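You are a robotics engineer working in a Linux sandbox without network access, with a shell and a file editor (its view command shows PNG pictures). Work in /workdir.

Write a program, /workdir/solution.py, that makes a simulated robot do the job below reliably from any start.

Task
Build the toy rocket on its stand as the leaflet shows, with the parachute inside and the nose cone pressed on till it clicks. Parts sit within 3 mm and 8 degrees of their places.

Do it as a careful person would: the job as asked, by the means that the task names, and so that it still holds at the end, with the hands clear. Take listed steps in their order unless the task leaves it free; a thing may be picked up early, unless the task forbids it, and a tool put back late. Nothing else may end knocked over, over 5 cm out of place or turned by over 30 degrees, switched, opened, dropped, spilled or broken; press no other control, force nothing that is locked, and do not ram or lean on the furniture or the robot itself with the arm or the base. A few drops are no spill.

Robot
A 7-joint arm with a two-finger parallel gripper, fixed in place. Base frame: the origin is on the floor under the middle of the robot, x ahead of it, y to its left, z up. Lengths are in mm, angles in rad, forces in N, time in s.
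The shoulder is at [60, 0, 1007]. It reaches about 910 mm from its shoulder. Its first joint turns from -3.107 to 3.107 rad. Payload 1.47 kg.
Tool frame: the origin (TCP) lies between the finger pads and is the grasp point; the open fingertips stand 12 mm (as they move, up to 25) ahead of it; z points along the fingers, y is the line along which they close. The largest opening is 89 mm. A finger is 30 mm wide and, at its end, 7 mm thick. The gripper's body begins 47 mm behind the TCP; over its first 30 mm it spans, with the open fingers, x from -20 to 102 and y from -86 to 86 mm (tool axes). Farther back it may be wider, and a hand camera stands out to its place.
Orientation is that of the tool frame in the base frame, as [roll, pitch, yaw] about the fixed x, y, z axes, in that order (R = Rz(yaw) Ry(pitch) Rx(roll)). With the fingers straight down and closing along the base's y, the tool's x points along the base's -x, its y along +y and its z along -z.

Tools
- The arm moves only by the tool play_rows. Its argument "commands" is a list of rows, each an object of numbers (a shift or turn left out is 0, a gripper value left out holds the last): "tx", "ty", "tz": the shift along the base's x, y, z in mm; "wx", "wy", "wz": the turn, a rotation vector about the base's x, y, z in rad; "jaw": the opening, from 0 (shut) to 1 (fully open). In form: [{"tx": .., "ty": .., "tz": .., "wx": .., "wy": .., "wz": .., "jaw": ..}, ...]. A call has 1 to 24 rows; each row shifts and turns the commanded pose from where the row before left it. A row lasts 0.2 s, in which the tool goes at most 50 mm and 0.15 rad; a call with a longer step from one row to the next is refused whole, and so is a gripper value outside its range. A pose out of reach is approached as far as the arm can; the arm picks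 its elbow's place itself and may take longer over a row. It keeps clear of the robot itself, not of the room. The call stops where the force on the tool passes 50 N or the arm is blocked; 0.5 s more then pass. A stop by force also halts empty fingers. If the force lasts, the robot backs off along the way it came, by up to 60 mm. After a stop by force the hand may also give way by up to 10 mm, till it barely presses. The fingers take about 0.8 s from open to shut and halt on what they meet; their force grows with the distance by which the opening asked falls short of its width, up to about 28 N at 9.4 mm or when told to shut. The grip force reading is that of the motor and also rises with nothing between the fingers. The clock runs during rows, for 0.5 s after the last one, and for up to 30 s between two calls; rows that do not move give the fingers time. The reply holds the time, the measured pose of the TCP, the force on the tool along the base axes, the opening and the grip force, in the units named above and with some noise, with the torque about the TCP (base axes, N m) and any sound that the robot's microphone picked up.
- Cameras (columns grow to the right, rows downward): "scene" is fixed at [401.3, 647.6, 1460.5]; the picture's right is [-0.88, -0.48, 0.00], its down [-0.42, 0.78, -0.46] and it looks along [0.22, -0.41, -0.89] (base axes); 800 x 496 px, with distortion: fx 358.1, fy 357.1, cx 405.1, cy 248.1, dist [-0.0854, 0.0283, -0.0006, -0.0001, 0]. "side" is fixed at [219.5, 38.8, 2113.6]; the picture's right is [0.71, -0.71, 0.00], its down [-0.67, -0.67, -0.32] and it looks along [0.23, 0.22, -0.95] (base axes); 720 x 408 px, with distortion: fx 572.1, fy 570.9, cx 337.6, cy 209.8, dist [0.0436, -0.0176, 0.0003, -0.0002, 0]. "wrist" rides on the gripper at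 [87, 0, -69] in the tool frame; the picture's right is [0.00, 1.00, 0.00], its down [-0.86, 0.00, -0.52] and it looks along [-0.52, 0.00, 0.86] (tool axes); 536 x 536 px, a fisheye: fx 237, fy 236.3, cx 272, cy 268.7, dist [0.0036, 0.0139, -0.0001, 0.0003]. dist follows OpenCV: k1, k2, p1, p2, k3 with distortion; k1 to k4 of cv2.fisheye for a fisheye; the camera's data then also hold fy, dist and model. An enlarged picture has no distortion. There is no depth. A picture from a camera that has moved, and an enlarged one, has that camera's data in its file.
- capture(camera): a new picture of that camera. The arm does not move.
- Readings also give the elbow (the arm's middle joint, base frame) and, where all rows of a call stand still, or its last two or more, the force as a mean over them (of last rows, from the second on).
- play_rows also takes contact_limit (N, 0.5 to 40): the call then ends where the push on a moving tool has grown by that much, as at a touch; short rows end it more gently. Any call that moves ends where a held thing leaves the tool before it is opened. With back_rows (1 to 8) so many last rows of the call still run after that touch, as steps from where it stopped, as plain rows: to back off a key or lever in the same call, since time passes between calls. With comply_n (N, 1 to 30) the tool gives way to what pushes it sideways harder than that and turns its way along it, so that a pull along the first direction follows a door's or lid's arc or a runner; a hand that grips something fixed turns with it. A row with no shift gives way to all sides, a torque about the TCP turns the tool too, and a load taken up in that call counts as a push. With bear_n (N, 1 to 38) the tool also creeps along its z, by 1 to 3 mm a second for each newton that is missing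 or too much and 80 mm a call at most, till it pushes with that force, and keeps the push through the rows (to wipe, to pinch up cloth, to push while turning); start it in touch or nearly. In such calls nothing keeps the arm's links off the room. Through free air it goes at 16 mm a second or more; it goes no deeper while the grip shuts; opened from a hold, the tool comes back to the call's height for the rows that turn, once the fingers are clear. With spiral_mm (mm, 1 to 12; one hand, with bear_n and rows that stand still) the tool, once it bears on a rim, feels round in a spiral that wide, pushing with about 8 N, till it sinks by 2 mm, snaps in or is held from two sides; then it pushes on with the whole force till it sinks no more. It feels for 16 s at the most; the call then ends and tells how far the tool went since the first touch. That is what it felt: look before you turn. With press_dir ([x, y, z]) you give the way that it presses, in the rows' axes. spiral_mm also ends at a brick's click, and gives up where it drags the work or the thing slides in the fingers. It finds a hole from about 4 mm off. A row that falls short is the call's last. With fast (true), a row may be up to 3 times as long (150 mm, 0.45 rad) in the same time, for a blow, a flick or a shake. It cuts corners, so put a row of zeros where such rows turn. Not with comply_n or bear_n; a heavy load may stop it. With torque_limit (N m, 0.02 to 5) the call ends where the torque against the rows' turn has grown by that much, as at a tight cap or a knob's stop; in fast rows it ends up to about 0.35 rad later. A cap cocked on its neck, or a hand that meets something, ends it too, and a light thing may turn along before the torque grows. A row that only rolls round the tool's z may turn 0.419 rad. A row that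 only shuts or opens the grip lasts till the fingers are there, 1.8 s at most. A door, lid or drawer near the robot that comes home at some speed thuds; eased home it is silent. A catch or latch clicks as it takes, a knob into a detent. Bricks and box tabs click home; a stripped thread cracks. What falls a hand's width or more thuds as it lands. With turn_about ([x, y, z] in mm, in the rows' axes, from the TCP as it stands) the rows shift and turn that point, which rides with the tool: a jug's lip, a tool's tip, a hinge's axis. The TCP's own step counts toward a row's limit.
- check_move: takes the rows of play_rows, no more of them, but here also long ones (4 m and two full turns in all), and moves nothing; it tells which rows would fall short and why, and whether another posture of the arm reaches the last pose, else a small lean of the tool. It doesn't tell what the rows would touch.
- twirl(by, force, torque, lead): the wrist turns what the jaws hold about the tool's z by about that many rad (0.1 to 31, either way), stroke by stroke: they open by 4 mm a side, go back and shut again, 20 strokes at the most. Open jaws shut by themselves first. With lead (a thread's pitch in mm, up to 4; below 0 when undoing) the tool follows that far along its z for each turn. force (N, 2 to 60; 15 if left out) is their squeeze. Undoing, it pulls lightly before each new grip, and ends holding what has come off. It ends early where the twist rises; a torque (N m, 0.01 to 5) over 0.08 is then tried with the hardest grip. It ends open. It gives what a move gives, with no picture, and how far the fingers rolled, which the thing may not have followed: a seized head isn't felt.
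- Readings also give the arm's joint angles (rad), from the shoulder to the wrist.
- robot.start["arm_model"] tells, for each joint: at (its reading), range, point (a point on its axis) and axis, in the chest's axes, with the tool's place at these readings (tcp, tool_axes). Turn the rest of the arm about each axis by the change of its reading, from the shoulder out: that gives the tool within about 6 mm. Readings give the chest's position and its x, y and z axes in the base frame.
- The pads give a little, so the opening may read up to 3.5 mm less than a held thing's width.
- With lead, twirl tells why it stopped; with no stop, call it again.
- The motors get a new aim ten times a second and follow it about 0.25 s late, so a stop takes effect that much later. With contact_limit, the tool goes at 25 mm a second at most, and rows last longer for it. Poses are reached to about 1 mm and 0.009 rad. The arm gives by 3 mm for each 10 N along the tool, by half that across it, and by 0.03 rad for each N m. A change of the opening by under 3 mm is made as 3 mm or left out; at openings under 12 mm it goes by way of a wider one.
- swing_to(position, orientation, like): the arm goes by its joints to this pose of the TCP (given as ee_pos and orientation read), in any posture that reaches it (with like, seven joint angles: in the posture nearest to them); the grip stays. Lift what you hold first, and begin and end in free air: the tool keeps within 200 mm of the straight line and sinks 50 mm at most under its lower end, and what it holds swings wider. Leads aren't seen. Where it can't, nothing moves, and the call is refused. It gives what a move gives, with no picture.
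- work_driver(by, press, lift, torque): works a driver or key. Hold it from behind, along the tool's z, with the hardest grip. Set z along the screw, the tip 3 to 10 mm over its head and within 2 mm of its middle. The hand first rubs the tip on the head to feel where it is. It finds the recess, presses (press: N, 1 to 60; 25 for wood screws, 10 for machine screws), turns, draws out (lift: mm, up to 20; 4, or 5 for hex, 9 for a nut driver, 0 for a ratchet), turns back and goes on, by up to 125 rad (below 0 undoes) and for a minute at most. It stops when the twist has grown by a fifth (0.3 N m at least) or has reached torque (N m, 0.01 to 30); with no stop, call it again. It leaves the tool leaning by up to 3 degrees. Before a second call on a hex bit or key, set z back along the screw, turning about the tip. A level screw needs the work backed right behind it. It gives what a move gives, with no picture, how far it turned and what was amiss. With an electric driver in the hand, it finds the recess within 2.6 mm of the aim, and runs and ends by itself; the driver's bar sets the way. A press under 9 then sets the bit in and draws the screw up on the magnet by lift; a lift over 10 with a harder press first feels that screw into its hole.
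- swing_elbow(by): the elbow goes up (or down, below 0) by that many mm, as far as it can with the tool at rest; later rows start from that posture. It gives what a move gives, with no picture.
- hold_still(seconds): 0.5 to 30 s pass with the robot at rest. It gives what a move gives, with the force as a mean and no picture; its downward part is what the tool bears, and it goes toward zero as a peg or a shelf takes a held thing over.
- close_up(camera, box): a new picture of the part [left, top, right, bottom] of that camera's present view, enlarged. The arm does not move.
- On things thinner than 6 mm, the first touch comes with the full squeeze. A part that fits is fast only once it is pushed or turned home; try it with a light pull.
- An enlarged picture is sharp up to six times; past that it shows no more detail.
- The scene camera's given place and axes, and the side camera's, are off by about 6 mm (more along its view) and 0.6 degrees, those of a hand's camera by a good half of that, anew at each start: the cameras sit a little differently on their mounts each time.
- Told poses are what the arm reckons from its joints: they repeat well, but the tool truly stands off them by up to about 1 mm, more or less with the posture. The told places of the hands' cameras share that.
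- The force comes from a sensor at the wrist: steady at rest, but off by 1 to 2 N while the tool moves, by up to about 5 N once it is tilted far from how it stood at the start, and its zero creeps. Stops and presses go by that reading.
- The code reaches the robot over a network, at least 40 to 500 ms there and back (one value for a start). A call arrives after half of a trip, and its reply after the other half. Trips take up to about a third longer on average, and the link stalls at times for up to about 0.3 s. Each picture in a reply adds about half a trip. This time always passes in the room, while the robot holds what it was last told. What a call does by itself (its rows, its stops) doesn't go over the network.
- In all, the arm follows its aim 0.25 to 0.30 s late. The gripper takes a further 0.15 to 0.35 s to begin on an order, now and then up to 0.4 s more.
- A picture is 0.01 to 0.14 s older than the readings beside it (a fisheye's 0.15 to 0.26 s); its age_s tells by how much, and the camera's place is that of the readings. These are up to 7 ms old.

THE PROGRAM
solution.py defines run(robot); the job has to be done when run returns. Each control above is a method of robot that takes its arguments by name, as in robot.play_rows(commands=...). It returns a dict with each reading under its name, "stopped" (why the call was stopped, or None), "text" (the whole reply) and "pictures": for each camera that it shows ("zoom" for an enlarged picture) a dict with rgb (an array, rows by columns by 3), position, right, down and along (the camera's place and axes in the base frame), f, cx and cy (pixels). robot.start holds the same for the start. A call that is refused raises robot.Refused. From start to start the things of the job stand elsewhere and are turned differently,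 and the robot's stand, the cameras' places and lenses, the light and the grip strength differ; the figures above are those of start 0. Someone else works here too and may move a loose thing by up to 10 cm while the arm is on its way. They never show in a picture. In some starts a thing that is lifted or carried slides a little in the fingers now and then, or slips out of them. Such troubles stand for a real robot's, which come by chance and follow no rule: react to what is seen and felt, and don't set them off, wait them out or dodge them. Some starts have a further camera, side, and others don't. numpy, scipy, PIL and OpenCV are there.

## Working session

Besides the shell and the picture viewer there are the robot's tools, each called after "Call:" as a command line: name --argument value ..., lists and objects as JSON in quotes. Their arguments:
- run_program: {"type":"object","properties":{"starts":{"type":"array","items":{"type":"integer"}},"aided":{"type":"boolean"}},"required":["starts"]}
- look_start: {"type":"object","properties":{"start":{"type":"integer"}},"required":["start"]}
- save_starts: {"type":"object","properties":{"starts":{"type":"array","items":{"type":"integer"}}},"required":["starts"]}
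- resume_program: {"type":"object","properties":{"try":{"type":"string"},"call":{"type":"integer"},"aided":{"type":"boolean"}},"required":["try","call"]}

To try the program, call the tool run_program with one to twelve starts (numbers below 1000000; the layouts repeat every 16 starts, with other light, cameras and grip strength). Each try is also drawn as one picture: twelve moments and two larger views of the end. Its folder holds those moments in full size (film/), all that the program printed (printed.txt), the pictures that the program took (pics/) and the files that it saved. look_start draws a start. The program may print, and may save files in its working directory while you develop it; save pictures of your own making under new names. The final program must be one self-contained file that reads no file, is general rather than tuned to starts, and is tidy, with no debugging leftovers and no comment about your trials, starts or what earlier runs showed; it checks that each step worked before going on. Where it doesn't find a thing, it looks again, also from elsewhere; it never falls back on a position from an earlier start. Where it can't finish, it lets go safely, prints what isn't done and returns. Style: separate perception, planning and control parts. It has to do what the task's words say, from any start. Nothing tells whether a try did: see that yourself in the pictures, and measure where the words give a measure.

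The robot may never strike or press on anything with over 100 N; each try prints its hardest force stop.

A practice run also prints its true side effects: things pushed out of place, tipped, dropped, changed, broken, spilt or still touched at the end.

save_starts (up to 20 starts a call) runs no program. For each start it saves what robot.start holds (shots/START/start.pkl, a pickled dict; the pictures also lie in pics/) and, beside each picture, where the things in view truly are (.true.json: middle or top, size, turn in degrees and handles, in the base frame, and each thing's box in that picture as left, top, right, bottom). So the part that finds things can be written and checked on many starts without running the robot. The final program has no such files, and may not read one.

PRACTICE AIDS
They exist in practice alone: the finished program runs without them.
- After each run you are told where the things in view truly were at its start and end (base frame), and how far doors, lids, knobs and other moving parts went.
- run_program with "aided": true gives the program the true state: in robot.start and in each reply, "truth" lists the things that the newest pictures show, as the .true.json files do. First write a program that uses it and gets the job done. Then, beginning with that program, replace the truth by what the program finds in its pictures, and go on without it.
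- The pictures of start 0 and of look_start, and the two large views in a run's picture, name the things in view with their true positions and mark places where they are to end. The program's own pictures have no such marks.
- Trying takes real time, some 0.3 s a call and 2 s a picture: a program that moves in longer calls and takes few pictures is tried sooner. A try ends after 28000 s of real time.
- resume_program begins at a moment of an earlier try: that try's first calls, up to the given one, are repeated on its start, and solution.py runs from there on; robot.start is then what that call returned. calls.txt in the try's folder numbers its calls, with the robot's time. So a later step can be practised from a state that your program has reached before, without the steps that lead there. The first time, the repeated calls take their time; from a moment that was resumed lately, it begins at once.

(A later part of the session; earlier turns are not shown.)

```bash
cd /workdir/dev && ls src && wc -l src/* && cat src/80_job.py
```

```text
00_head.py
10_geometry.py
20_parts.py
30_camera.py
40_survey.py
45_refine.py
50_kinematics.py
60_plan.py
70_arm.py
80_job.py
    22 src/00_head.py
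   191 src/10_geometry.py
   264 src/20_parts.py
   204 src/30_camera.py
   169 src/40_survey.py
   154 src/45_refine.py
   108 src/50_kinematics.py
   442 src/60_plan.py
   171 src/70_arm.py
   715 src/80_job.py
  2440 total


# ======================================================================================
# The job: what is known, and how the hand gets about
# ======================================================================================

class Bench:
    """What is known about the table and the things on it."""

    def __init__(self):
        self.table = None
        self.leaflet, self.holder, self.stand, self.tail, self.tube, self.parachute, self.nose = (
            Thing(part) for part in (LEAFLET, HOLDER, STAND, TAIL, TUBE, PARACHUTE, NOSE))
        self.fins = [Thing(FIN) for _ in FIN_PLACES]
        self.held = None                    # the thing in the fingers,
        self.grip = self.offset = None      # how it was taken, and its pose in the tool frame

    def things(self, *left_out):
        """All things whose place is known, but for the one in the fingers and those named."""
        every = [self.leaflet, self.holder, *self.fins, self.stand, self.nose, self.parachute, self.tail, self.tube]
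        return [t for t in every if t.pose is not None and t is not self.held and t not in left_out]

    def family(self, thing):
        """A thing with all that it sits on and carries."""
        return [other for other in self.things() if other.root is thing.root]

    def loose_parts(self, *left_out):
        """The rocket's parts that stand or lie about by themselves."""
        return [thing for thing in self.things(self.leaflet, self.holder, self.stand, *left_out) if not thing.base]

    def slots(self):
        """The poses at which the holder keeps fins."""
        return [] if self.holder.pose is None else [self.holder.pose @ place for place in FIN_PLACES]

    def stocked_fins(self):
        """The fins that are in the holder, or may be."""
        return [fin for fin in self.fins if fin.base is self.holder or fin.pose is None]

    def note(self, thing, pose, slack=1.0):
        """Takes down a thing's pose. Its family goes along with it, unless it is a mere fin."""
        if thing.pose is not None and thing.part is not FIN:
            move = pose @ thing.pose.inv()
            for other in self.family(thing):
                other.pose, other.slack = move @ other.pose, slack
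        thing.pose, thing.slack = pose, slack

    @staticmethod
    def lose(thing):
        """Takes down that a thing is no longer where it was."""
        thing.trail = thing.centre * [1, 1, 0] + UP * TABLE
        thing.pose, thing.base, thing.home, thing.misses = None, None, False, []


class Mover:
    """Takes the hand through free air."""

    def __init__(self, arm, planner, bench):
        self.arm, self.planner, self.bench = arm, planner, bench

    def hand(self):
        held = self.bench.held
        return Hand(self.arm.width, self.bench.offset(held.part.skin) if held else None)

    def check(self, stopped=None):
        """Raises Trouble if the held thing is gone or a move was cut short."""
        arm, bench, thing = self.arm, self.bench, self.bench.held
        if thing and stopped:
            arm.wait(1.0)
        if thing and arm.width < 0.5 * bench.grip.width:
            bench.held, thing.pose = None, arm.pose @ bench.offset
            bench.lose(thing)
            raise Trouble(f'the {thing.part.name} slipped out of the fingers')
        if stopped:
            raise Trouble(f'a move was stopped: {stopped}')

    def slide(self, goal, speed, **options):
        self.check(self.arm.slide(goal, speed, **options))

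    def travel(self, goal, opening=None, headroom=HEADROOM):
        arm, obstacles = self.arm, Obstacles(self.bench.things())
        if opening is not None and not self.bench.held and abs(opening - arm.width) > 3:
            arm.set_jaws(opening)
        manners = (headroom > 0, headroom, 14), (False, headroom, 14), (True, 0, 4), (False, 0, 4)
        for by_joints, height, margin in manners:
            legs = self.planner.route(arm.joints, arm.stance, goal, self.hand(), obstacles, height, by_joints, margin)
            if legs is not None and self.follow(legs):
                return
        raise Trouble('there is no free way')

    def follow(self, legs):
        """Goes along a route. Returns False if the robot refuses its swing."""
        arm = self.arm
        for stance, posture in legs:
            if posture is None:
                self.check(arm.play(blend(arm.stance, stance, 35), rest=1 + (stance is legs[-1][0])))
                continue
            if self.bench.held:         # a swing is too brisk for carrying, and only rights the elbow afterwards
                stopped = arm.play(self.planner.kinematics.sweep(arm.joints, posture, 35))
                self.check(stopped != OUT_OF_REACH and stopped)
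                if not stopped and np.abs(arm.joints - posture).max() < 0.2:
                    continue
            try:
                stopped = arm.swing(pose_of(stance), posture)
            except Trouble:
                return False
            self.check(stopped)
        return True


# ======================================================================================
# The job: looking
# ======================================================================================

class Scout:
    """Moves the hand camera about to find and measure things."""

    def __init__(self, mover, eyes):
        self.mover, self.eyes = mover, eyes
        self.arm, self.planner, self.bench = mover.arm, mover.planner, mover.bench
        self.stations = []

    @staticmethod
    def station(angle):
        """A pose high over the table, looking outward and down."""
        return pose_of([*(SHOULDER + 430 * heading(angle))[:2], TABLE + 310, 0, -0.6, 0])

    def overview(self):
        picture, bench = self.eyes.whole(), self.bench
        fingers, rest = hand_solids(self.arm.width)
        solids = fingers + rest[:5] + (Thing(bench.held.part, bench.offset).solids if bench.held else [])
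        return Overview(picture, [solid.at(self.arm.pose) for solid in solids])

    def screens(self, tool, *left_out):
        """The faces that may hide a thing from the camera."""
        bench = self.bench
        faces = [tool(hand_shape(self.arm.width).faces)] + [thing.faces for thing in bench.things(*left_out)]
        return faces + ([(tool @ bench.offset)(bench.held.part.shape.faces)] if bench.held else [])

    def survey(self):
        """Looks over the table from above and finds what is on it."""
        arm, bench = self.arm, self.bench
        arm.slide(raised(arm.aim, max(0, TABLE + 320 - arm.aim.p[2])), 30, opening=FULL_OPENING)
        ahead = float(np.clip(azimuth(arm.pose.p), -1.6, 1.6))
        for angle in (ahead, ahead / 2, 0, 1, -1):
            arm.swing(self.station(angle), self.planner.kinematics.posture(self.station(angle)))
            self.eyes.calibrate()
            views = [self.overview()]
            corners = TableTop(views).corners
            if corners is not None:
                break
        else:
            raise Trouble('the table was not found')
        middle = azimuth(np.r_[corners.mean(0), 0])
        self.stations = [self.station(middle + math.copysign(1, angle - middle) * k) for k in (0.45, 0, -0.45)]
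        for station in self.stations:
            self.mover.travel(station)
            self.eyes.calibrate()
            views.append(self.overview())
        bench.table = TableTop(views)
        bench.note(bench.leaflet, find_leaflet(views, bench.table)[0], 10)
        for thing in (bench.holder, bench.stand, bench.nose, bench.parachute, bench.tail, bench.tube):
            score, pose = Evidence(thing.part, views, bench.things()).search(bench.table)[0]
            if score > 0.2:
                bench.note(thing, pose, 8)
            if thing is bench.holder:
                self.stock(bench.slots(), 8)

    def stock(self, poses, slack):
        """Takes down that the holder has fins at these poses."""
        bench = self.bench
        fins = sorted(bench.stocked_fins(), key=lambda fin: fin.base is None)
        for fin, pose in itertools.zip_longest(fins, poses):
            if pose is not None:
                fin.base, fin.pose, fin.slack = bench.holder, pose, slack
            elif fin.base:
                bench.lose(fin)

    def look_at(self, point):
        self.mover.travel(self.planner.lookout(point, self.mover.hand(), Obstacles(self.bench.things())), FULL_OPENING)

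    def measure(self, thing, reach, rough=False):
        """Fits a thing in an enlarged picture. Tells whether it is there."""
        bench = self.bench
        picture, tool = self.eyes.close(thing.pose(thing.part.skin), reach + 4)
        pose, share = fit_resting(thing.part, thing.levelled, picture, self.screens(tool, thing), reach, rough)
        if share < 0.5:
            return False
        if thing is bench.holder:
            ways = [pose, spun(pose, math.pi)] if thing.slack > 2 else [pose]
            screens = self.screens(tool, *bench.family(thing))
            pose, fins = fit_fins(ways, picture, screens, len(bench.stocked_fins()))
        bench.note(thing, pose)
        if thing is bench.holder:
            self.stock(fins, 1.0)
        return True

    def study(self, thing):
        """Fits a thing that may lie anyhow, in enlarged pictures from two sides. Tells whether it is there."""
        bench, part, sightings = self.bench, thing.part, []
        if part in (HOLDER, STAND):
            self.look_at(thing.centre)
            return self.measure(thing, 14, True)
        points = [thing.centre + aside * heading(azimuth(thing.centre) + QUARTER) for aside in (80, -80)]
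        for point in sorted(points, key=lambda point: np.linalg.norm(point - self.arm.pose.p)):
            self.look_at(point)
            picture, tool = self.eyes.close(thing.pose(part.skin), 22)
            sightings.append(Sighting(part.shape, picture, self.screens(tool, thing)))
        pose, share = fit_fallen(part, thing.pose, sightings, distractions(part, bench.things(thing)))
        if share < 0.5:
            return False
        bench.note(thing, part.levelled(pose))
        for slot in bench.slots() if part is FIN else []:
            if np.linalg.norm(slot(FIN.corners) - pose(FIN.corners), axis=1).mean() < 7:
                thing.base, thing.pose = bench.holder, slot
        return True

    def review(self):
        """Checks in a whole picture that the loose things nearby are where they were. Returns those that aren't."""
        bench, view, gone = self.bench, self.overview(), []
        for thing in bench.things(bench.leaflet):
            if thing.base is None and math.hypot(*(thing.centre - view.picture.pose.p)[:2]) < 330:
                score, seen = Evidence(thing.part, [view], bench.things(thing)).score(thing.pose)
                if seen > 0.5 and score < 0.15:
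                    gone.append(thing)
        return gone

    def inspect(self, thing):
        """Goes over a loose thing and measures it, and looks for whatever has moved around there."""
        if thing.pose is not None:
            self.look_at(thing.centre)
            gone = [other for other in self.review() if other is not thing]
            there = self.measure(thing, 14, True)
            for other in gone:
                self.locate(other)
            if there:
                return
        if not self.locate(thing):
            raise Trouble(f'the {thing.part.name} was not found')

    def locate(self, thing):
        """Looks for a thing that is not where it was: from near there, then from all over. Tells if it was found."""
        bench, views, tried, before = self.bench, [], [], thing.pose
        others = bench.things(*bench.family(thing))
        if before is None and thing.trail is not None:
            self.look_at(thing.trail)
        stations = sorted(self.stations, key=lambda pose: np.linalg.norm(pose.p - self.arm.pose.p))
        for station in [None] + stations:
            if station:
                self.mover.travel(station, FULL_OPENING)
            views.append(self.overview())
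            for score, pose in Evidence(thing.part, views, others).search(bench.table)[:2]:
                centre = pose(thing.part.centre)
                new = radius(centre) < 900 and all(np.linalg.norm(centre - p) > 15 for p in tried)
                if new and score > (0.15 if station is stations[-1] else 0.3):
                    tried.append(centre)
                    bench.note(thing, pose, 8)
                    if self.study(thing):
                        return True
        if before is None:
            thing.pose = None
        else:
            bench.note(thing, before, 8)
        return False

    def fit_grip(self, *points):
        """Measures how the held part sits in the fingers, in a picture that also shows these points.

        Returns that picture and the tool's pose.
        """
        bench, part = self.bench, self.bench.held.part
        low = (self.arm.pose @ bench.offset)(part.skin[part.skin[:, 2] < 60])
        picture, tool = self.eyes.close(np.vstack([low, *points]), 6)
        offset, share = fit_held(part, bench.offset, picture.seen_in(tool), self.arm.width, -tool.R[2])
        if share > 0.4:
            change = np.linalg.norm(offset(part.skin) - bench.offset(part.skin), axis=1).max()
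            bench.offset = offset
            if change > 5:
                raise Trouble(f'the {part.name} has slid in the fingers')
        return picture, tool

    def check_grip(self):
        held = self.arm.pose @ self.bench.offset
        self.fit_grip(held(self.bench.held.part.skin) - UP * 25)

    def sight(self, base, place):
        """Measures the held part and its base in one picture. Returns the tool's pose that seats the part."""
        bench, part = self.bench, self.bench.held.part
        picture, tool = self.fit_grip(base.pose(base.part.skin[base.part.skin[:, 2] > base.part.height - 45]))
        pose, share = fit_resting(base.part, base.levelled, picture, self.screens(tool, base), 5, False)
        if share < 0.5:
            base.root.slack = 8
            raise Trouble(f'the {base.part.name} is not where it was')
        bench.note(base, pose)
        seat = base.pose @ place
        if not part.period:
            seat = spun(seat, (seat.inv() @ tool @ bench.offset).yaw)
        return seat @ bench.offset.inv()

    def height_over_seat(self, thing):
        """How far above its seat a fitted part stands, or None if it is not seen there."""
        seat, depth = thing.base.pose @ thing.place, FITTINGS[thing.part].depth
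        skin = seat(thing.part.skin)
        picture, tool = self.eyes.close(np.vstack([skin, skin + UP * (thing.pose.p[2] - seat.p[2])]), 8)
< truncated lines 326-438 >
...reak
            last = left
            self.mover.slide(arm.aim.shifted(GIVE * force * [1, 1, 0] - UP * (2 + click)), 1.5, rest=2)
        if force[2] > 2:
            self.mover.slide(raised(arm.aim, 0.45 * (force[2] - 1)), 2, rest=0)
        return left

    def let_go(self, pose):
        """Opens the fingers and draws them back; the thing stays at `pose`."""
        thing = self.bench.held
        self.arm.set_jaws(self.bench.grip.width + RELEASE_SPARE)
        self.bench.held, thing.pose = None, pose
        self.mover.slide(backed(self.arm.aim, 45), 12)

    def release(self):
        """The last resort: lowers what is held till it rests on something, and lets go of it there."""
        arm = self.arm
        arm.slide(raised(arm.aim, -self.mover.hand().height(arm.aim)), 5, contact_limit=3)
        self.let_go(arm.pose @ self.bench.offset)

    def insert(self, base, place):
        """Fits the held part on its base and lets go. Tells whether it was felt to reach its seat."""
        arm, bench, thing = self.arm, self.bench, self.bench.held
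        fitting = FITTINGS[thing.part]
        hover = self.planner.hover(base.pose @ place @ bench.offset.inv(), place, base)
        self.mover.travel(raised(hover, 25))
        self.scout.check_grip()
        try:
            self.mover.slide(hover, 5, contact_limit=4)
            seated, foot = self.scout.sight(base, place), bench.offset.p
            short = self.planner.shortfall(thing.part, bench.offset.inv(), base)
            if short is None:
                raise Trouble(f'the fingers are in the way of the {thing.part.name}')
            thing.place = base.pose.inv() @ seated @ bench.offset
            if thing.part is FIN:
                seated = seated.shifted(-0.4 * (seated @ bench.offset).R[:, 0])
            over = raised(seated, fitting.depth + 3)
            clear = max(arm.aim.p[2] - seated.p[2], base.part.height - place.p[2] + 6)
            self.mover.slide(raised(seated, clear), 8, rest=0)
            self.mover.slide(over, 5, rest=2, contact_limit=4)
            arm.settle(over, foot, 0.35)
            self.free = arm.force
            if thing.part is FIN:
                self.thread_fin(seated, foot)
            left = self.lower(foot, seated(foot)[2] + short, 14, seat=not short) + short
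            print(thing.part.name, 'left', round(left, 2), 'planned', short)  #TRACE
            if left > fitting.depth - fitting.least + 2:
                raise Trouble(f'the {thing.part.name} did not go in')
        except Trouble:
            if not bench.held:      # it may have dropped into its place
                thing.base, thing.place, thing.pose = base, place, raised(base.pose @ place, fitting.depth)
                arm.set_jaws(fitting.thickness + RELEASE_SPARE)
            arm.slide(raised(arm.aim, max(0, hover.p[2] + 25 - arm.aim.p[2])), 4)
            raise
        thing.base, thing.slack = base, base.slack
        self.let_go(raised(base.pose @ thing.place, max(left, 0)))
        return abs(left) < 2 and not short

    def push_home(self, thing, most):
        """Pushes a fitted part down with the fingertips. Tells whether it has reached its seat."""
        arm, fitting = self.arm, FITTINGS[thing.part]
        tool = self.planner.pushing(thing, self.bench.things())
        if tool is None:
            raise Trouble(f'there is no way to push on the {thing.part.name}')
        height = (thing.base.pose @ thing.place).inv()(thing.pose.p)[2]
        self.mover.travel(raised(thing.base.pose @ thing.place @ tool, height + 25), fitting.span)
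        if not self.scout.measure(thing.base if thing.part is FIN else thing, 5):
            thing.root.slack = 8
            raise Trouble(f'the {thing.part.name} is not where it was')
        tool, tip = thing.base.pose @ thing.place @ tool, UP * fingertip(fitting.span)
        self.mover.slide(raised(tool, height + 8), 6, rest=2)
        arm.settle(raised(tool, height + 8), tip, 0.6)
        self.free = arm.force
        left = self.lower(tip, tool(tip)[2], most, seat=thing.part is not PARACHUTE, click=thing.part is NOSE)
        print(thing.part.name, 'pushed, left', round(left, 2), arm.clicked)  #TRACE
        thing.pose = raised(thing.base.pose @ thing.place, left if left > 3 else 0)
        self.mover.slide(raised(arm.aim, 30), 10)
        return left < 3

    def put_down(self, pose):
        """Sets the held thing down at a pose on the table."""
        bench, part = self.bench, self.bench.held.part
        over = raised(pose @ bench.offset.inv(), LIFTS.get(part, 20))
        self.mover.travel(over, headroom=0 if part is STAND else HEADROOM)
        if part is not STAND:
            self.scout.check_grip()
        tool = pose @ bench.offset.inv()
        self.mover.slide(raised(tool, 5 + max(0, -self.mover.hand().height(tool))), 5, contact_limit=6)
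        self.touch(10)
        self.let_go(pose)


# ======================================================================================
# The job: its steps
# ======================================================================================

class Builder:
    """Builds the rocket in the leaflet's order, and tries each step again when it goes wrong."""

    def __init__(self, robot):
        self.arm, self.bench, self.planner = Arm(robot), Bench(), Planner(Kinematics(robot.start))
        self.mover = Mover(self.arm, self.planner, self.bench)
        self.scout = Scout(self.mover, Eyes(robot, self.arm))
        self.fitter = Fitter(self.scout)
        bench = self.bench
        self.steps = [([bench.tail], bench.stand), (bench.fins, bench.tail), ([bench.tube], bench.tail),
                      ([bench.parachute], bench.tube), ([bench.nose], bench.tube)]

    def free_places(self, part):
        taken = [fin.place.p for fin in self.bench.fins if part is FIN and fin.base is self.bench.tail]
        return [place for place in FITTINGS[part].places if all(np.linalg.norm(place.p - p) > 5 for p in taken)]

    def plan_placing(self, thing, grip, base):
        return self.planner.placing(thing.part, grip, base, self.free_places(thing.part), self.bench.things(thing))

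    def plan_parking(self, thing):
        """A function that plans how to set the thing down, given a grip, its width and a manner."""
        others = self.bench.things(thing)
        sites = self.planner.sites(thing.centre, others, self.bench.table, 160)
        return lambda grip, width, manner: self.planner.parking(thing.part, grip, width, manner, sites, others)

    def plan_picking(self, thing, base=None):
        """A grip that suits the thing's place on the base or, failing that, one by which it can be stood up
        on the table, or at least be laid down more handily. None if there is no such grip."""
        things, choices, picking = self.bench.things(), list(grips(thing)), self.planner.picking
        grip = base and picking(thing, things, choices, lambda grip: self.plan_placing(thing, grip.shut, base))
        if grip:
            return grip
        if thing.part is FIN:
            choices += list(nips(thing)) + ([] if thing.base else list(pinches(thing)))
        parking = self.plan_parking(thing)
        for manner in (STANDING, LYING, ANYHOW):
            grip = grip or picking(thing, things, choices, lambda grip: parking(grip.shut, grip.width, manner))
        return grip

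    def fetch(self, things, base):
        """Picks up one of some like things. If none can be gripped as it lies, one is pushed into the open."""
        bench, scout = self.bench, self.scout
        if things[0].part is FIN and bench.stocked_fins():
            scout.inspect(bench.holder)
        known = [thing for thing in things if thing.pose is not None or scout.locate(thing)]
        if not known:
            for other in bench.loose_parts():       # it may have knocked one of them away, and lie in its place
                scout.inspect(other)
            raise Trouble(f'the {things[0].part.name} was not found')
        known.sort(key=lambda thing: (len(thing.misses) // 2, not thing.base, not thing.upright, -radius(thing.centre)))
        for thing in known:
            if not thing.base:
                scout.inspect(thing)
            grip = (thing.base or len(thing.misses) < 4) and self.plan_picking(thing, base)
            if grip:
                return self.fitter.pick(thing, grip)
        self.make_room(known)
        raise Trouble(f'the {things[0].part.name} could not be gripped where it was')

    def make_room(self, things):
        """Pushes one of the things into the open or, failing that, sets aside a loose part that is next to it."""
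        bench = self.bench
        for thing in things:
            plan = not thing.base and self.planner.nudging(thing, bench.things(), bench.table)
            if plan:
                return self.fitter.nudge(thing, *plan)
        loose = [(np.linalg.norm(other.centre - things[0].centre), other) for other in bench.loose_parts(*things)]
        for distance, other in sorted(loose, key=first):
            grip = distance < 150 and self.plan_picking(other)
            if grip:
                self.fitter.pick(other, grip)
                return self.park()

    def park(self):
        """Sets what is held down on a free spot, upright if the grip allows."""
        bench = self.bench
        if not bench.held:
            return
        bench.held.pose = self.arm.pose @ bench.offset
        parking = self.plan_parking(bench.held)
        for manner in (STANDING, LYING, ANYHOW):
            plan = parking(bench.offset.inv(), bench.grip.width, manner)
            if plan:
                return self.fitter.put_down(plan[1])
        raise Trouble(f'there is no place for the {bench.held.part.name}')

    def place_stand(self):
        """Measures the stand and, while it is bare, brings it within easy reach if it is not."""
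        bench, stand = self.bench, self.bench.stand
        if bench.held is not stand:
            self.scout.inspect(stand)
            if 330 < radius(stand.centre) < 670 or bench.tail.base:
                return
            if bench.held:
                self.park()
                self.scout.inspect(stand)
        stand.slack = 8
        sites = self.planner.sites(stand.pose.p, bench.things(stand), bench.table)
        if not sites:
            raise Trouble('there is no room for the stand within reach')
        site = Pose(stand.pose.R, sites[0])
        if not bench.held:
            hand, obstacles = Hand(30), Obstacles(bench.things(stand))
            grip = self.planner.picking(stand, bench.things(), grips(stand),
                                        lambda grip: [self.planner.strain([site @ grip.shut], hand, obstacles)])
            if grip is None:
                raise Trouble('the stand is out of reach')
            self.fitter.pick(stand, grip)
        self.fitter.put_down(site)
        stand.slack = 8
        self.scout.inspect(stand)

    def check_home(self, thing, felt_home):
        """Looks at a part that has been fitted. Tells whether it sits fully in its place."""
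        scout, thing.home = self.scout, False
        height = scout.height_over_seat(thing)
        if height is None:
            scout.look_at(thing.centre)
            height = scout.height_over_seat(thing)
        if height is None:
            thing.root.slack = 8
            if scout.measure(thing.base, 5):
                self.bench.lose(thing)
            raise Trouble(f'the {thing.part.name} is not in its place')
        if thing.part is PARACHUTE:
            thing.home = height < 14
        else:
            thing.home = height < 5 and (self.arm.clicked if thing.part is NOSE else felt_home)
        return thing.home

    def secure(self, thing, felt_home):
        """Makes sure that a part that has been fitted is home, and pushes it there if need be."""
        if not self.check_home(thing, felt_home):
            if not self.check_home(thing, self.fitter.push_home(thing, 42 if thing.part in (NOSE, TUBE) else 25)):
                raise Trouble(f'the {thing.part.name} is not home')

    def advance(self, things, base):
        """Gets one more of the things home on the base."""
        bench = self.bench
        if bench.stand.slack > 2 or bench.held is bench.stand:
            self.place_stand()
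        for thing in things:
            if thing.base is base and not thing.home:
                self.scout.look_at(thing.centre)
                return self.secure(thing, False)
        if bench.held not in things:
            self.park()
        for _ in range(6):
            if not bench.held:
                self.fetch([thing for thing in things if not thing.home], base)
            thing, self.arm.heard = bench.held, ''
            plan = not bench.grip.by_edges and self.plan_placing(thing, bench.offset.inv(), base)
            if plan:
                return self.secure(thing, self.fitter.insert(base, plan[1]))
            self.park()
        raise Trouble(f'there is no way to fit the {things[0].part.name}')

    def complete(self, things, base):
        """Gets all the things home on the base. Several are looked over once more, since one may have upset another."""
        while not all(thing.home for thing in things):
            self.advance(things, base)
        if len(things) > 1:
            self.scout.look_at(base.centre)
            for thing in things:
                self.secure(thing, True)

    def persist(self, attempts, step, *arguments):
        for attempts_left in reversed(range(attempts)):
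            try:
                return step(*arguments)
            except Trouble as trouble:
                if not attempts_left:
                    raise
                print('Trying again:', trouble)
                if not self.bench.held:
                    self.arm.slide(backed(self.arm.aim, 30), 10, contact_limit=10)

    def build(self):
        self.persist(4, self.scout.survey)
        for things, base in self.steps:
            self.persist(10 + 5 * len(things), self.complete, things, base)

    def withdraw(self):
        """Sets down what the fingers still hold, and takes the hand clear."""
        try:
            self.persist(5, self.park)
        finally:
            if self.bench.held:
                self.fitter.release()
        self.persist(3, self.mover.travel, self.scout.station(azimuth(self.arm.pose.p)), FULL_OPENING)

    def unfinished(self):
        return [thing.part.name for things, _ in self.steps for thing in things if not thing.home]


def run(robot):
    builder = Builder(robot)
    for stage in (builder.build, builder.withdraw):
        try:
            stage()
        except Exception as error:
            print('Giving up:', error if isinstance(error, Trouble) else repr(error))
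    missing = builder.unfinished()
    print('Not fitted: ' + ', '.join(missing) if missing else 'The rocket is built.')
```

```bash
cd /workdir/dev && sed -n 322,442p src/80_job.py; cat src/45_refine.py
```

```text
        self.scout, self.mover = scout, scout.mover
        self.arm, self.planner, self.bench = scout.arm, scout.planner, scout.bench
        self.free = np.zeros(3)     # the force that is read while nothing is touched

    @property
    def load(self):
        return self.arm.force - self.free

    def touch(self, depth):
        """Feels its way down by up to `depth` mm. Tells whether the hand, or its load, has come to bear."""
        self.arm.wait()
        self.free = self.arm.force
        for _ in range(round(depth / 0.8)):
            self.mover.slide(raised(self.arm.aim, -0.8), 1, rest=2)
            print('  touch', self.arm.pose.p.round(1), self.load.round(1))  #TRACE
            if self.load[2] > 1.0:
                return True
        return False

    def nudge(self, thing, tool, shift):
        """Pushes a thing along with the shut fingers. For a flat one they go just clear of what it lies on."""
        arm, mover = self.arm, self.mover
        mover.travel(backed(tool, 70), 0)
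        mover.slide(raised(tool, 2), 5, contact_limit=5)
        if mover.hand().height(tool) + TABLE - thing.floor < 4 and self.touch(6):
            tool = raised(arm.aim, 0.5 * self.load[2] + 0.7)
        mover.slide(tool, 2, rest=0)
        thing.pose = thing.pose.shifted(shift)
        self.bench.lose(thing)
        mover.slide(tool.shifted(shift), 4, contact_limit=6)
        mover.slide(backed(arm.aim, 70).shifted(-5 * unit(shift)), 12)

    def pick(self, thing, grip):
        arm, planner, bench = self.arm, self.planner, self.bench
        thing.misses.append(grip)
        aside = planner.sidestep(thing, bench.things())
        self.mover.travel(planner.approach(thing, grip), grip.opening)
        if not self.scout.measure(thing, 5):
            raise Trouble(f'the {thing.part.name} is not where it was')
        tool = raised(thing.pose @ grip.open, 1.5 * grip.by_edges)
        self.mover.slide(planner.approach(thing, grip), 10, rest=0)
        self.mover.slide(tool, 5, contact_limit=6)
        arm.settle(tool, np.zeros(3), 0.5)
        if grip.by_edges:
            self.touch(8)
        slip = (grip.open.p - thing.pose.inv()(arm.pose.p)) @ grip.open.R * [1, 0, 1]
        arm.set_jaws(0)
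        if not grip.width - 4 < arm.width < grip.width + 2.5 or arm.width < 1.4:
            arm.set_jaws(grip.opening)
            raise Trouble(f'the fingers did not close on the {thing.part.name}')
        bench.held, bench.grip, bench.offset = thing, grip, grip.shut.inv().shifted(slip)
        thing.base, thing.misses = None, []
        for pose in planner.lift(thing, arm.aim, aside):
            self.mover.slide(pose, 6)

    def thread_fin(self, seated, foot):
        """Feels the held fin into its slot.

        The slot's neck and lips have no lead-in, so the fin is drawn across the neck and eased inward.
        """
        axes, way, touch = (seated @ self.bench.offset).R, 0, 1.0
        for _ in range(48):
            error, force = (self.arm.pose(foot) - seated(foot)) @ axes, self.load @ axes
            inside = FITTINGS[FIN].depth - error[2]
            print('  inside', round(inside, 1), error.round(2)[:2], force.round(1))  #TRACE
            if force[2] < 1.8:
                if inside > touch + 3.5:
                    return
                step = [GIVE * force[0], GIVE * force[1] * (inside > touch + 0.5), min(-1.3, inside)]
            elif abs(force[0]) > 0.45 * force[2]:
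                step = [1.5 * GIVE * force[0], 0, 0]
            else:
                if way * error[1] > 1.6 or way * force[1] < -3.5:
                    way = -way
                way, touch = way or -math.copysign(1, error[1]), inside
                step = [GIVE * force[0] - 0.2, 0.55 * way, 0.7 * (force[2] > 4.5)]
            self.mover.slide(self.arm.aim.shifted(axes @ step), 1.5, rest=2)
        raise Trouble('the fin did not go into its slot')

    def lower(self, point, floor, most, seat=True, click=False):
        """Takes a point of the tool frame down to the height `floor`, giving way sideways where it is guided.

        With `seat`, it goes on till it bears firmly there; with `click`, till it has clicked too. It never
        pushes much harder than `most`. Returns how far above the floor it has ended.
        """
        arm, last = self.arm, math.inf
        if arm.pose(point)[2] - floor > 3 and self.load[2] < 2:
            arm.slide(raised(arm.aim, floor + 0.5 - arm.pose(point)[2]), 3, contact_limit=6, rest=2)
            self.mover.check()
        for _ in range(45):
            left, force = arm.pose(point)[2] - floor, self.load
            print('  press', round(left, 2), force.round(1))  #TRACE
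            firm = arm.clicked if click else left < 2.5 and force[2] > 5 and last - left < 0.4
            if firm or force[2] > most or left < (-4 if seat else 1.5):
                break
            last = left
            self.mover.slide(arm.aim.shifted(GIVE * force * [1, 1, 0] - UP * (2 + click)), 1.5, rest=2)
        if force[2] > 2:
            self.mover.slide(raised(arm.aim, 0.45 * (force[2] - 1)), 2, rest=0)
        return left

    def let_go(self, pose):
        """Opens the fingers and draws them back; the thing stays at `pose`."""
        thing = self.bench.held
        self.arm.set_jaws(self.bench.grip.width + RELEASE_SPARE)
        self.bench.held, thing.pose = None, pose
        self.mover.slide(backed(self.arm.aim, 45), 12)

    def release(self):
        """The last resort: lowers what is held till it rests on something, and lets go of it there."""
        arm = self.arm
        arm.slide(raised(arm.aim, -self.mover.hand().height(arm.aim)), 5, contact_limit=3)
        self.let_go(arm.pose @ self.bench.offset)

    def insert(self, base, place):
        """Fits the held part on its base and lets go. Tells whether it was felt to reach its seat."""
        arm, bench, thing = self.arm, self.bench, self.bench.held
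        fitting = FITTINGS[thing.part]
        hover = self.planner.hover(base.pose @ place @ bench.offset.inv(), place, base)
        self.mover.travel(raised(hover, 25))
        self.scout.check_grip()


# ======================================================================================
# Perception: exact poses from enlarged pictures
# ======================================================================================

def spun(pose, angle):
    """The pose, turned about its own z."""
    return pose @ Pose.upright(0, 0, 0, angle)


def fit_resting(part, pose, picture, screens, reach, rough):
    """Fits a part that rests on something level, within `reach` mm of `pose`. If `rough`, its turn is open."""
    sightings, centre = [Sighting(part.shape, picture, screens)], pose(part.centre)
    standing = abs(pose.axis[2]) > 0.9
    guesses = [pose]
    if rough and (not standing or part.period > QUARTER):
        turns = [end + angle for end in ((0,) if standing else (0, math.pi)) for angle in np.arange(-4, 5) * 0.07]
        guesses = [pose.turned(turn(UP * angle), centre) for angle in turns]
    guesses = best_matches(sightings, guesses, reach, np.eye(3)[:2])[:2] + ([] if rough else [pose])
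    fits, twist = [], 0.15 if part.period else 1e-4
    for guess in guesses:
        if standing:
            pivot, spread = Pose(None, guess(part.centre)), [8, 8, 0.3 if part is FIN else 1, 0.004, 0.004, twist]
        else:
            across = unit(np.cross(guess.axis, UP))
            pivot = Pose(np.c_[np.cross(across, guess.axis), across, guess.axis], guess(part.centre))
            spread = [0.7, 8, 8, 0.15, 0.01, 0.01] if part is FIN else [1.5, 8, 8, 0.15, 0.04, twist]
        fit = fit_pose(sightings, guess, pivot, spread)
        if rough and part.period == QUARTER:
            spins = best_matches(sightings, [spun(fit[0], a) for a in np.arange(12) * QUARTER / 12], 0, [UP])
            fit = max((fit_pose(sightings, spin, pivot, spread) for spin in spins[:3]), key=second)
        fits.append(fit)
    pose, share = max(fits, key=second)
    if part is TUBE and (rough or not standing):
        front = 21 * unit(pose.inv()(picture.pose.p) * [1, 1, 0])
        if redness(picture, pose(front + UP * 86)) > redness(picture, pose(front + UP * 9)) + 0.3:
            return fit_resting(part, pose @ Pose(DOWNWARD, UP * 95), picture, screens, 3, False)
    return pose, share


def redness(picture, point):
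    u, v = np.clip(picture.project(point), 4, np.array(picture.rgb.shape[1::-1]) - 5).astype(int)
    red, green, _ = picture.rgb[v - 4:v + 5, u - 4:u + 5].mean((0, 1)) + 4
    return math.log(red / green)


def fit_fins(ways, picture, screens, count):
    """Of the holder's possible poses, the one that best shows `count` fins, and the poses of those it shows."""
    results = []
    for way in ways:
        cheeks = [*screens, way(HOLDER.shape.faces)]
        fits = [fit_resting(FIN, way @ place, picture, cheeks, 2, False) for place in FIN_PLACES]
        fits = [(pose, share) for pose, share in fits
                if share > 0.55 and Sighting(FIN.shape, picture, cheeks).cover(pose, 'red') > 0]
        results.append((way, sorted(fits, key=lambda fit: -fit[1])[:count]))
    way, fits = max(results, key=lambda result: sum(share for _, share in result[1]))
    return way, [pose for pose, _ in fits]


def patch_of(part, point, picture, solids):
    """The pixels of the patch of the part's colour around a point, leaving out what the solids cover."""
    scale = picture.scale(point)
    mask = (picture.colours()[part.colour] > 0.2) & ~silhouette(picture, solids, 2)
    mask = cv2.morphologyEx(mask.astype(np.uint8), cv2.MORPH_OPEN, np.ones((5, 5)))
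    _, labels, stats, _ = cv2.connectedComponentsWithStats(mask)
    mask = (labels > 0) & (stats[labels, cv2.CC_STAT_AREA] > 40 * scale ** 2)
    _, labels = cv2.connectedComponents(cv2.dilate(mask.astype(np.uint8), np.ones((int(4 * scale),) * 2)))
    pixels, labels = np.argwhere(mask)[:, ::-1], labels[mask]
    nearness = np.exp(-((pixels - picture.project(point)) ** 2).sum(1) / (30 * scale) ** 2)
    return pixels[labels == np.argmax(np.bincount(labels, nearness, 1))]


def outline_guesses(part, point, pictures, solids, count=12):
    """Poses, turned in all different ways, whose outlines match the part's patches in the pictures.

    Outlines are compared by how far they extend in each of many directions.
    """
    patches = [patch_of(part, point, picture, solids) for picture in pictures]
    if min(map(len, patches)) < 100:
        return []
    compass = np.array([heading(angle)[:2] for angle in np.arange(24) * math.pi / 12]).T
    corners = part.corners - part.centre
    wanted = np.concatenate([(patch @ compass).max(0) for patch in patches])

    def extents(points):
        return np.concatenate([(picture.project(points) @ compass).max(-2) for picture in pictures], -1)

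    def misfit(change, rotation, centre):
        return np.r_[extents(corners @ (turn(change[3:]) @ rotation).T + centre + change[:3]) - wanted, change[3:]]

    slopes = extents((point + np.eye(3))[:, None]) - extents(point[None])
    turns = Rotation.random(20000 if part is FIN else 1000, 0)
    gaps = wanted - extents(corners @ turns.inv().as_matrix() + point)
    shifts = gaps @ np.linalg.pinv(slopes)
    costs, guesses = np.abs(gaps - shifts @ slopes).sum(1), []
    for _ in range(count):
        k = int(np.argmin(costs))
        rotation, centre = turns[k].as_matrix(), point + shifts[k]
        change = least_squares(misfit, np.zeros(6), loss='cauchy', f_scale=4, x_scale=[1, 1, 1, 0.04, 0.04, 0.04],
                               max_nfev=25, args=(rotation, centre)).x
        guesses.append(Pose(turn(change[3:]) @ rotation, centre + change[:3]) @ Pose(None, -part.centre))
        near = (turns * turns[k].inv()).magnitude() < 0.3 if part is FIN else turns.apply(UP) @ rotation[:, 2] > 0.95
        costs[near] = math.inf
    return guesses


def fit_fallen(part, pose, sightings, solids):
    """Fits a part that lies anyhow near `pose`, in two pictures. The solids are those of things that look like it."""
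    picture, centre = sightings[0].picture, pose(part.centre)
    guesses = outline_guesses(part, centre, [sighting.picture for sighting in sightings], solids)
    if part is not FIN:
        pose = fit_resting(part, pose, picture, [sightings[0].screens], 14, True)[0]
        ray = picture.pose.p - pose(part.centre)
        guesses += [pose.shifted(ray / ray[2] * height) for height in (0, 7, 14)]
    fits = []
    for guess in guesses:
        if part.period == QUARTER:
            guess = best_matches(sightings, [spun(guess, a) for a in np.arange(12) * QUARTER / 12], 0, [UP])[0]
        fits.append(fit_pose(sightings, guess, Pose(guess.R, guess(part.centre)),
                             [6, 6, 6, 0.15, 0.15, 0.15 if part.period else 1e-4], (12, 9, 6, 4, 3, 2.5, 2, 2)))
    fits = [fit for fit in fits if fit[0](part.corners)[:, 2].min() > TABLE - 8]
    covers = np.array([sum(s.cover(pose, 'red') for s in sightings) * (part.colour == 'red') for pose, _ in fits])
    if not fits or part.colour == 'red' and covers.max() < 1000:
        return pose, 0.0
    return fits[np.argmax([share for _, share in fits] + 0.8 * covers / max(covers.max(), 1000))]


def fit_held(part, offset, picture, width, down):
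    """Fits the part in the fingers, where it may have turned or slid `down` from `offset`. All is in the tool frame."""
    sighting, pads = Sighting(part.shape, picture, [hand_shape(width).faces]), Pose(None, UP * 8)
    spread = [0.6, 0.2, 2, 0.004, 0.03, 0.004] if part is FIN else [1.5, 0.5, 2, 0.015, 0.05, 0.04]
    fits = [fit_pose([sighting], offset, pads, spread)]
    for slide in range(0, 37, 4):
        shift = slide * unit(down * [1, 0, 1])
        guesses = [offset.turned(turn([0, k * 0.07, 0]), pads.p).shifted(shift) for k in range(-5, 6)]
        guesses = best_matches([sighting], guesses, 2, np.eye(3)[::2])[:2]
        fits += [fit_pose([sighting], guess, pads, spread) for guess in guesses]
    covers = np.array([max(0, sighting.cover(pose, 'red', strict=True)) * (part.colour == 'red') for pose, _ in fits])
    changes = np.array([np.linalg.norm(pose(part.skin) - offset(part.skin), axis=1).max() for pose, _ in fits])
    doubt = 0.4 if part is FIN and offset.R[0, 0] > 0 else 0.15        # seen tip first, a fin tells little
    merits = [share for _, share in fits] + 0.8 * covers / max(covers.max(), 1000) - doubt * ramp(changes, 0, 4)
    return fits[np.argmax(merits)]


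def fit_height(part, seat, depth, picture, screens):
    """How far above its seat a part stands, at most `depth`, and the share of its edges that agree."""
    sightings = [Sighting(part.shape, picture, screens)]
    guesses = [seat.shifted(UP * height) for height in np.arange(0, depth + 3, 3.0)]
    guesses = [seat] + best_matches(sightings, guesses, 2, np.eye(3)[:2])[:2]
    spread = [0.7, 0.7, 8, 0.01, 0.01, 0.03 if part.period else 1e-4]
    fits = [fit_pose(sightings, seat, seat, spread, start=guess) for guess in guesses]
    pose, share = max(fits, key=lambda fit: fit[1] - 0.005 * abs(fit[0].p[2] - seat.p[2]))
    return pose.p[2] - seat.p[2], share
```

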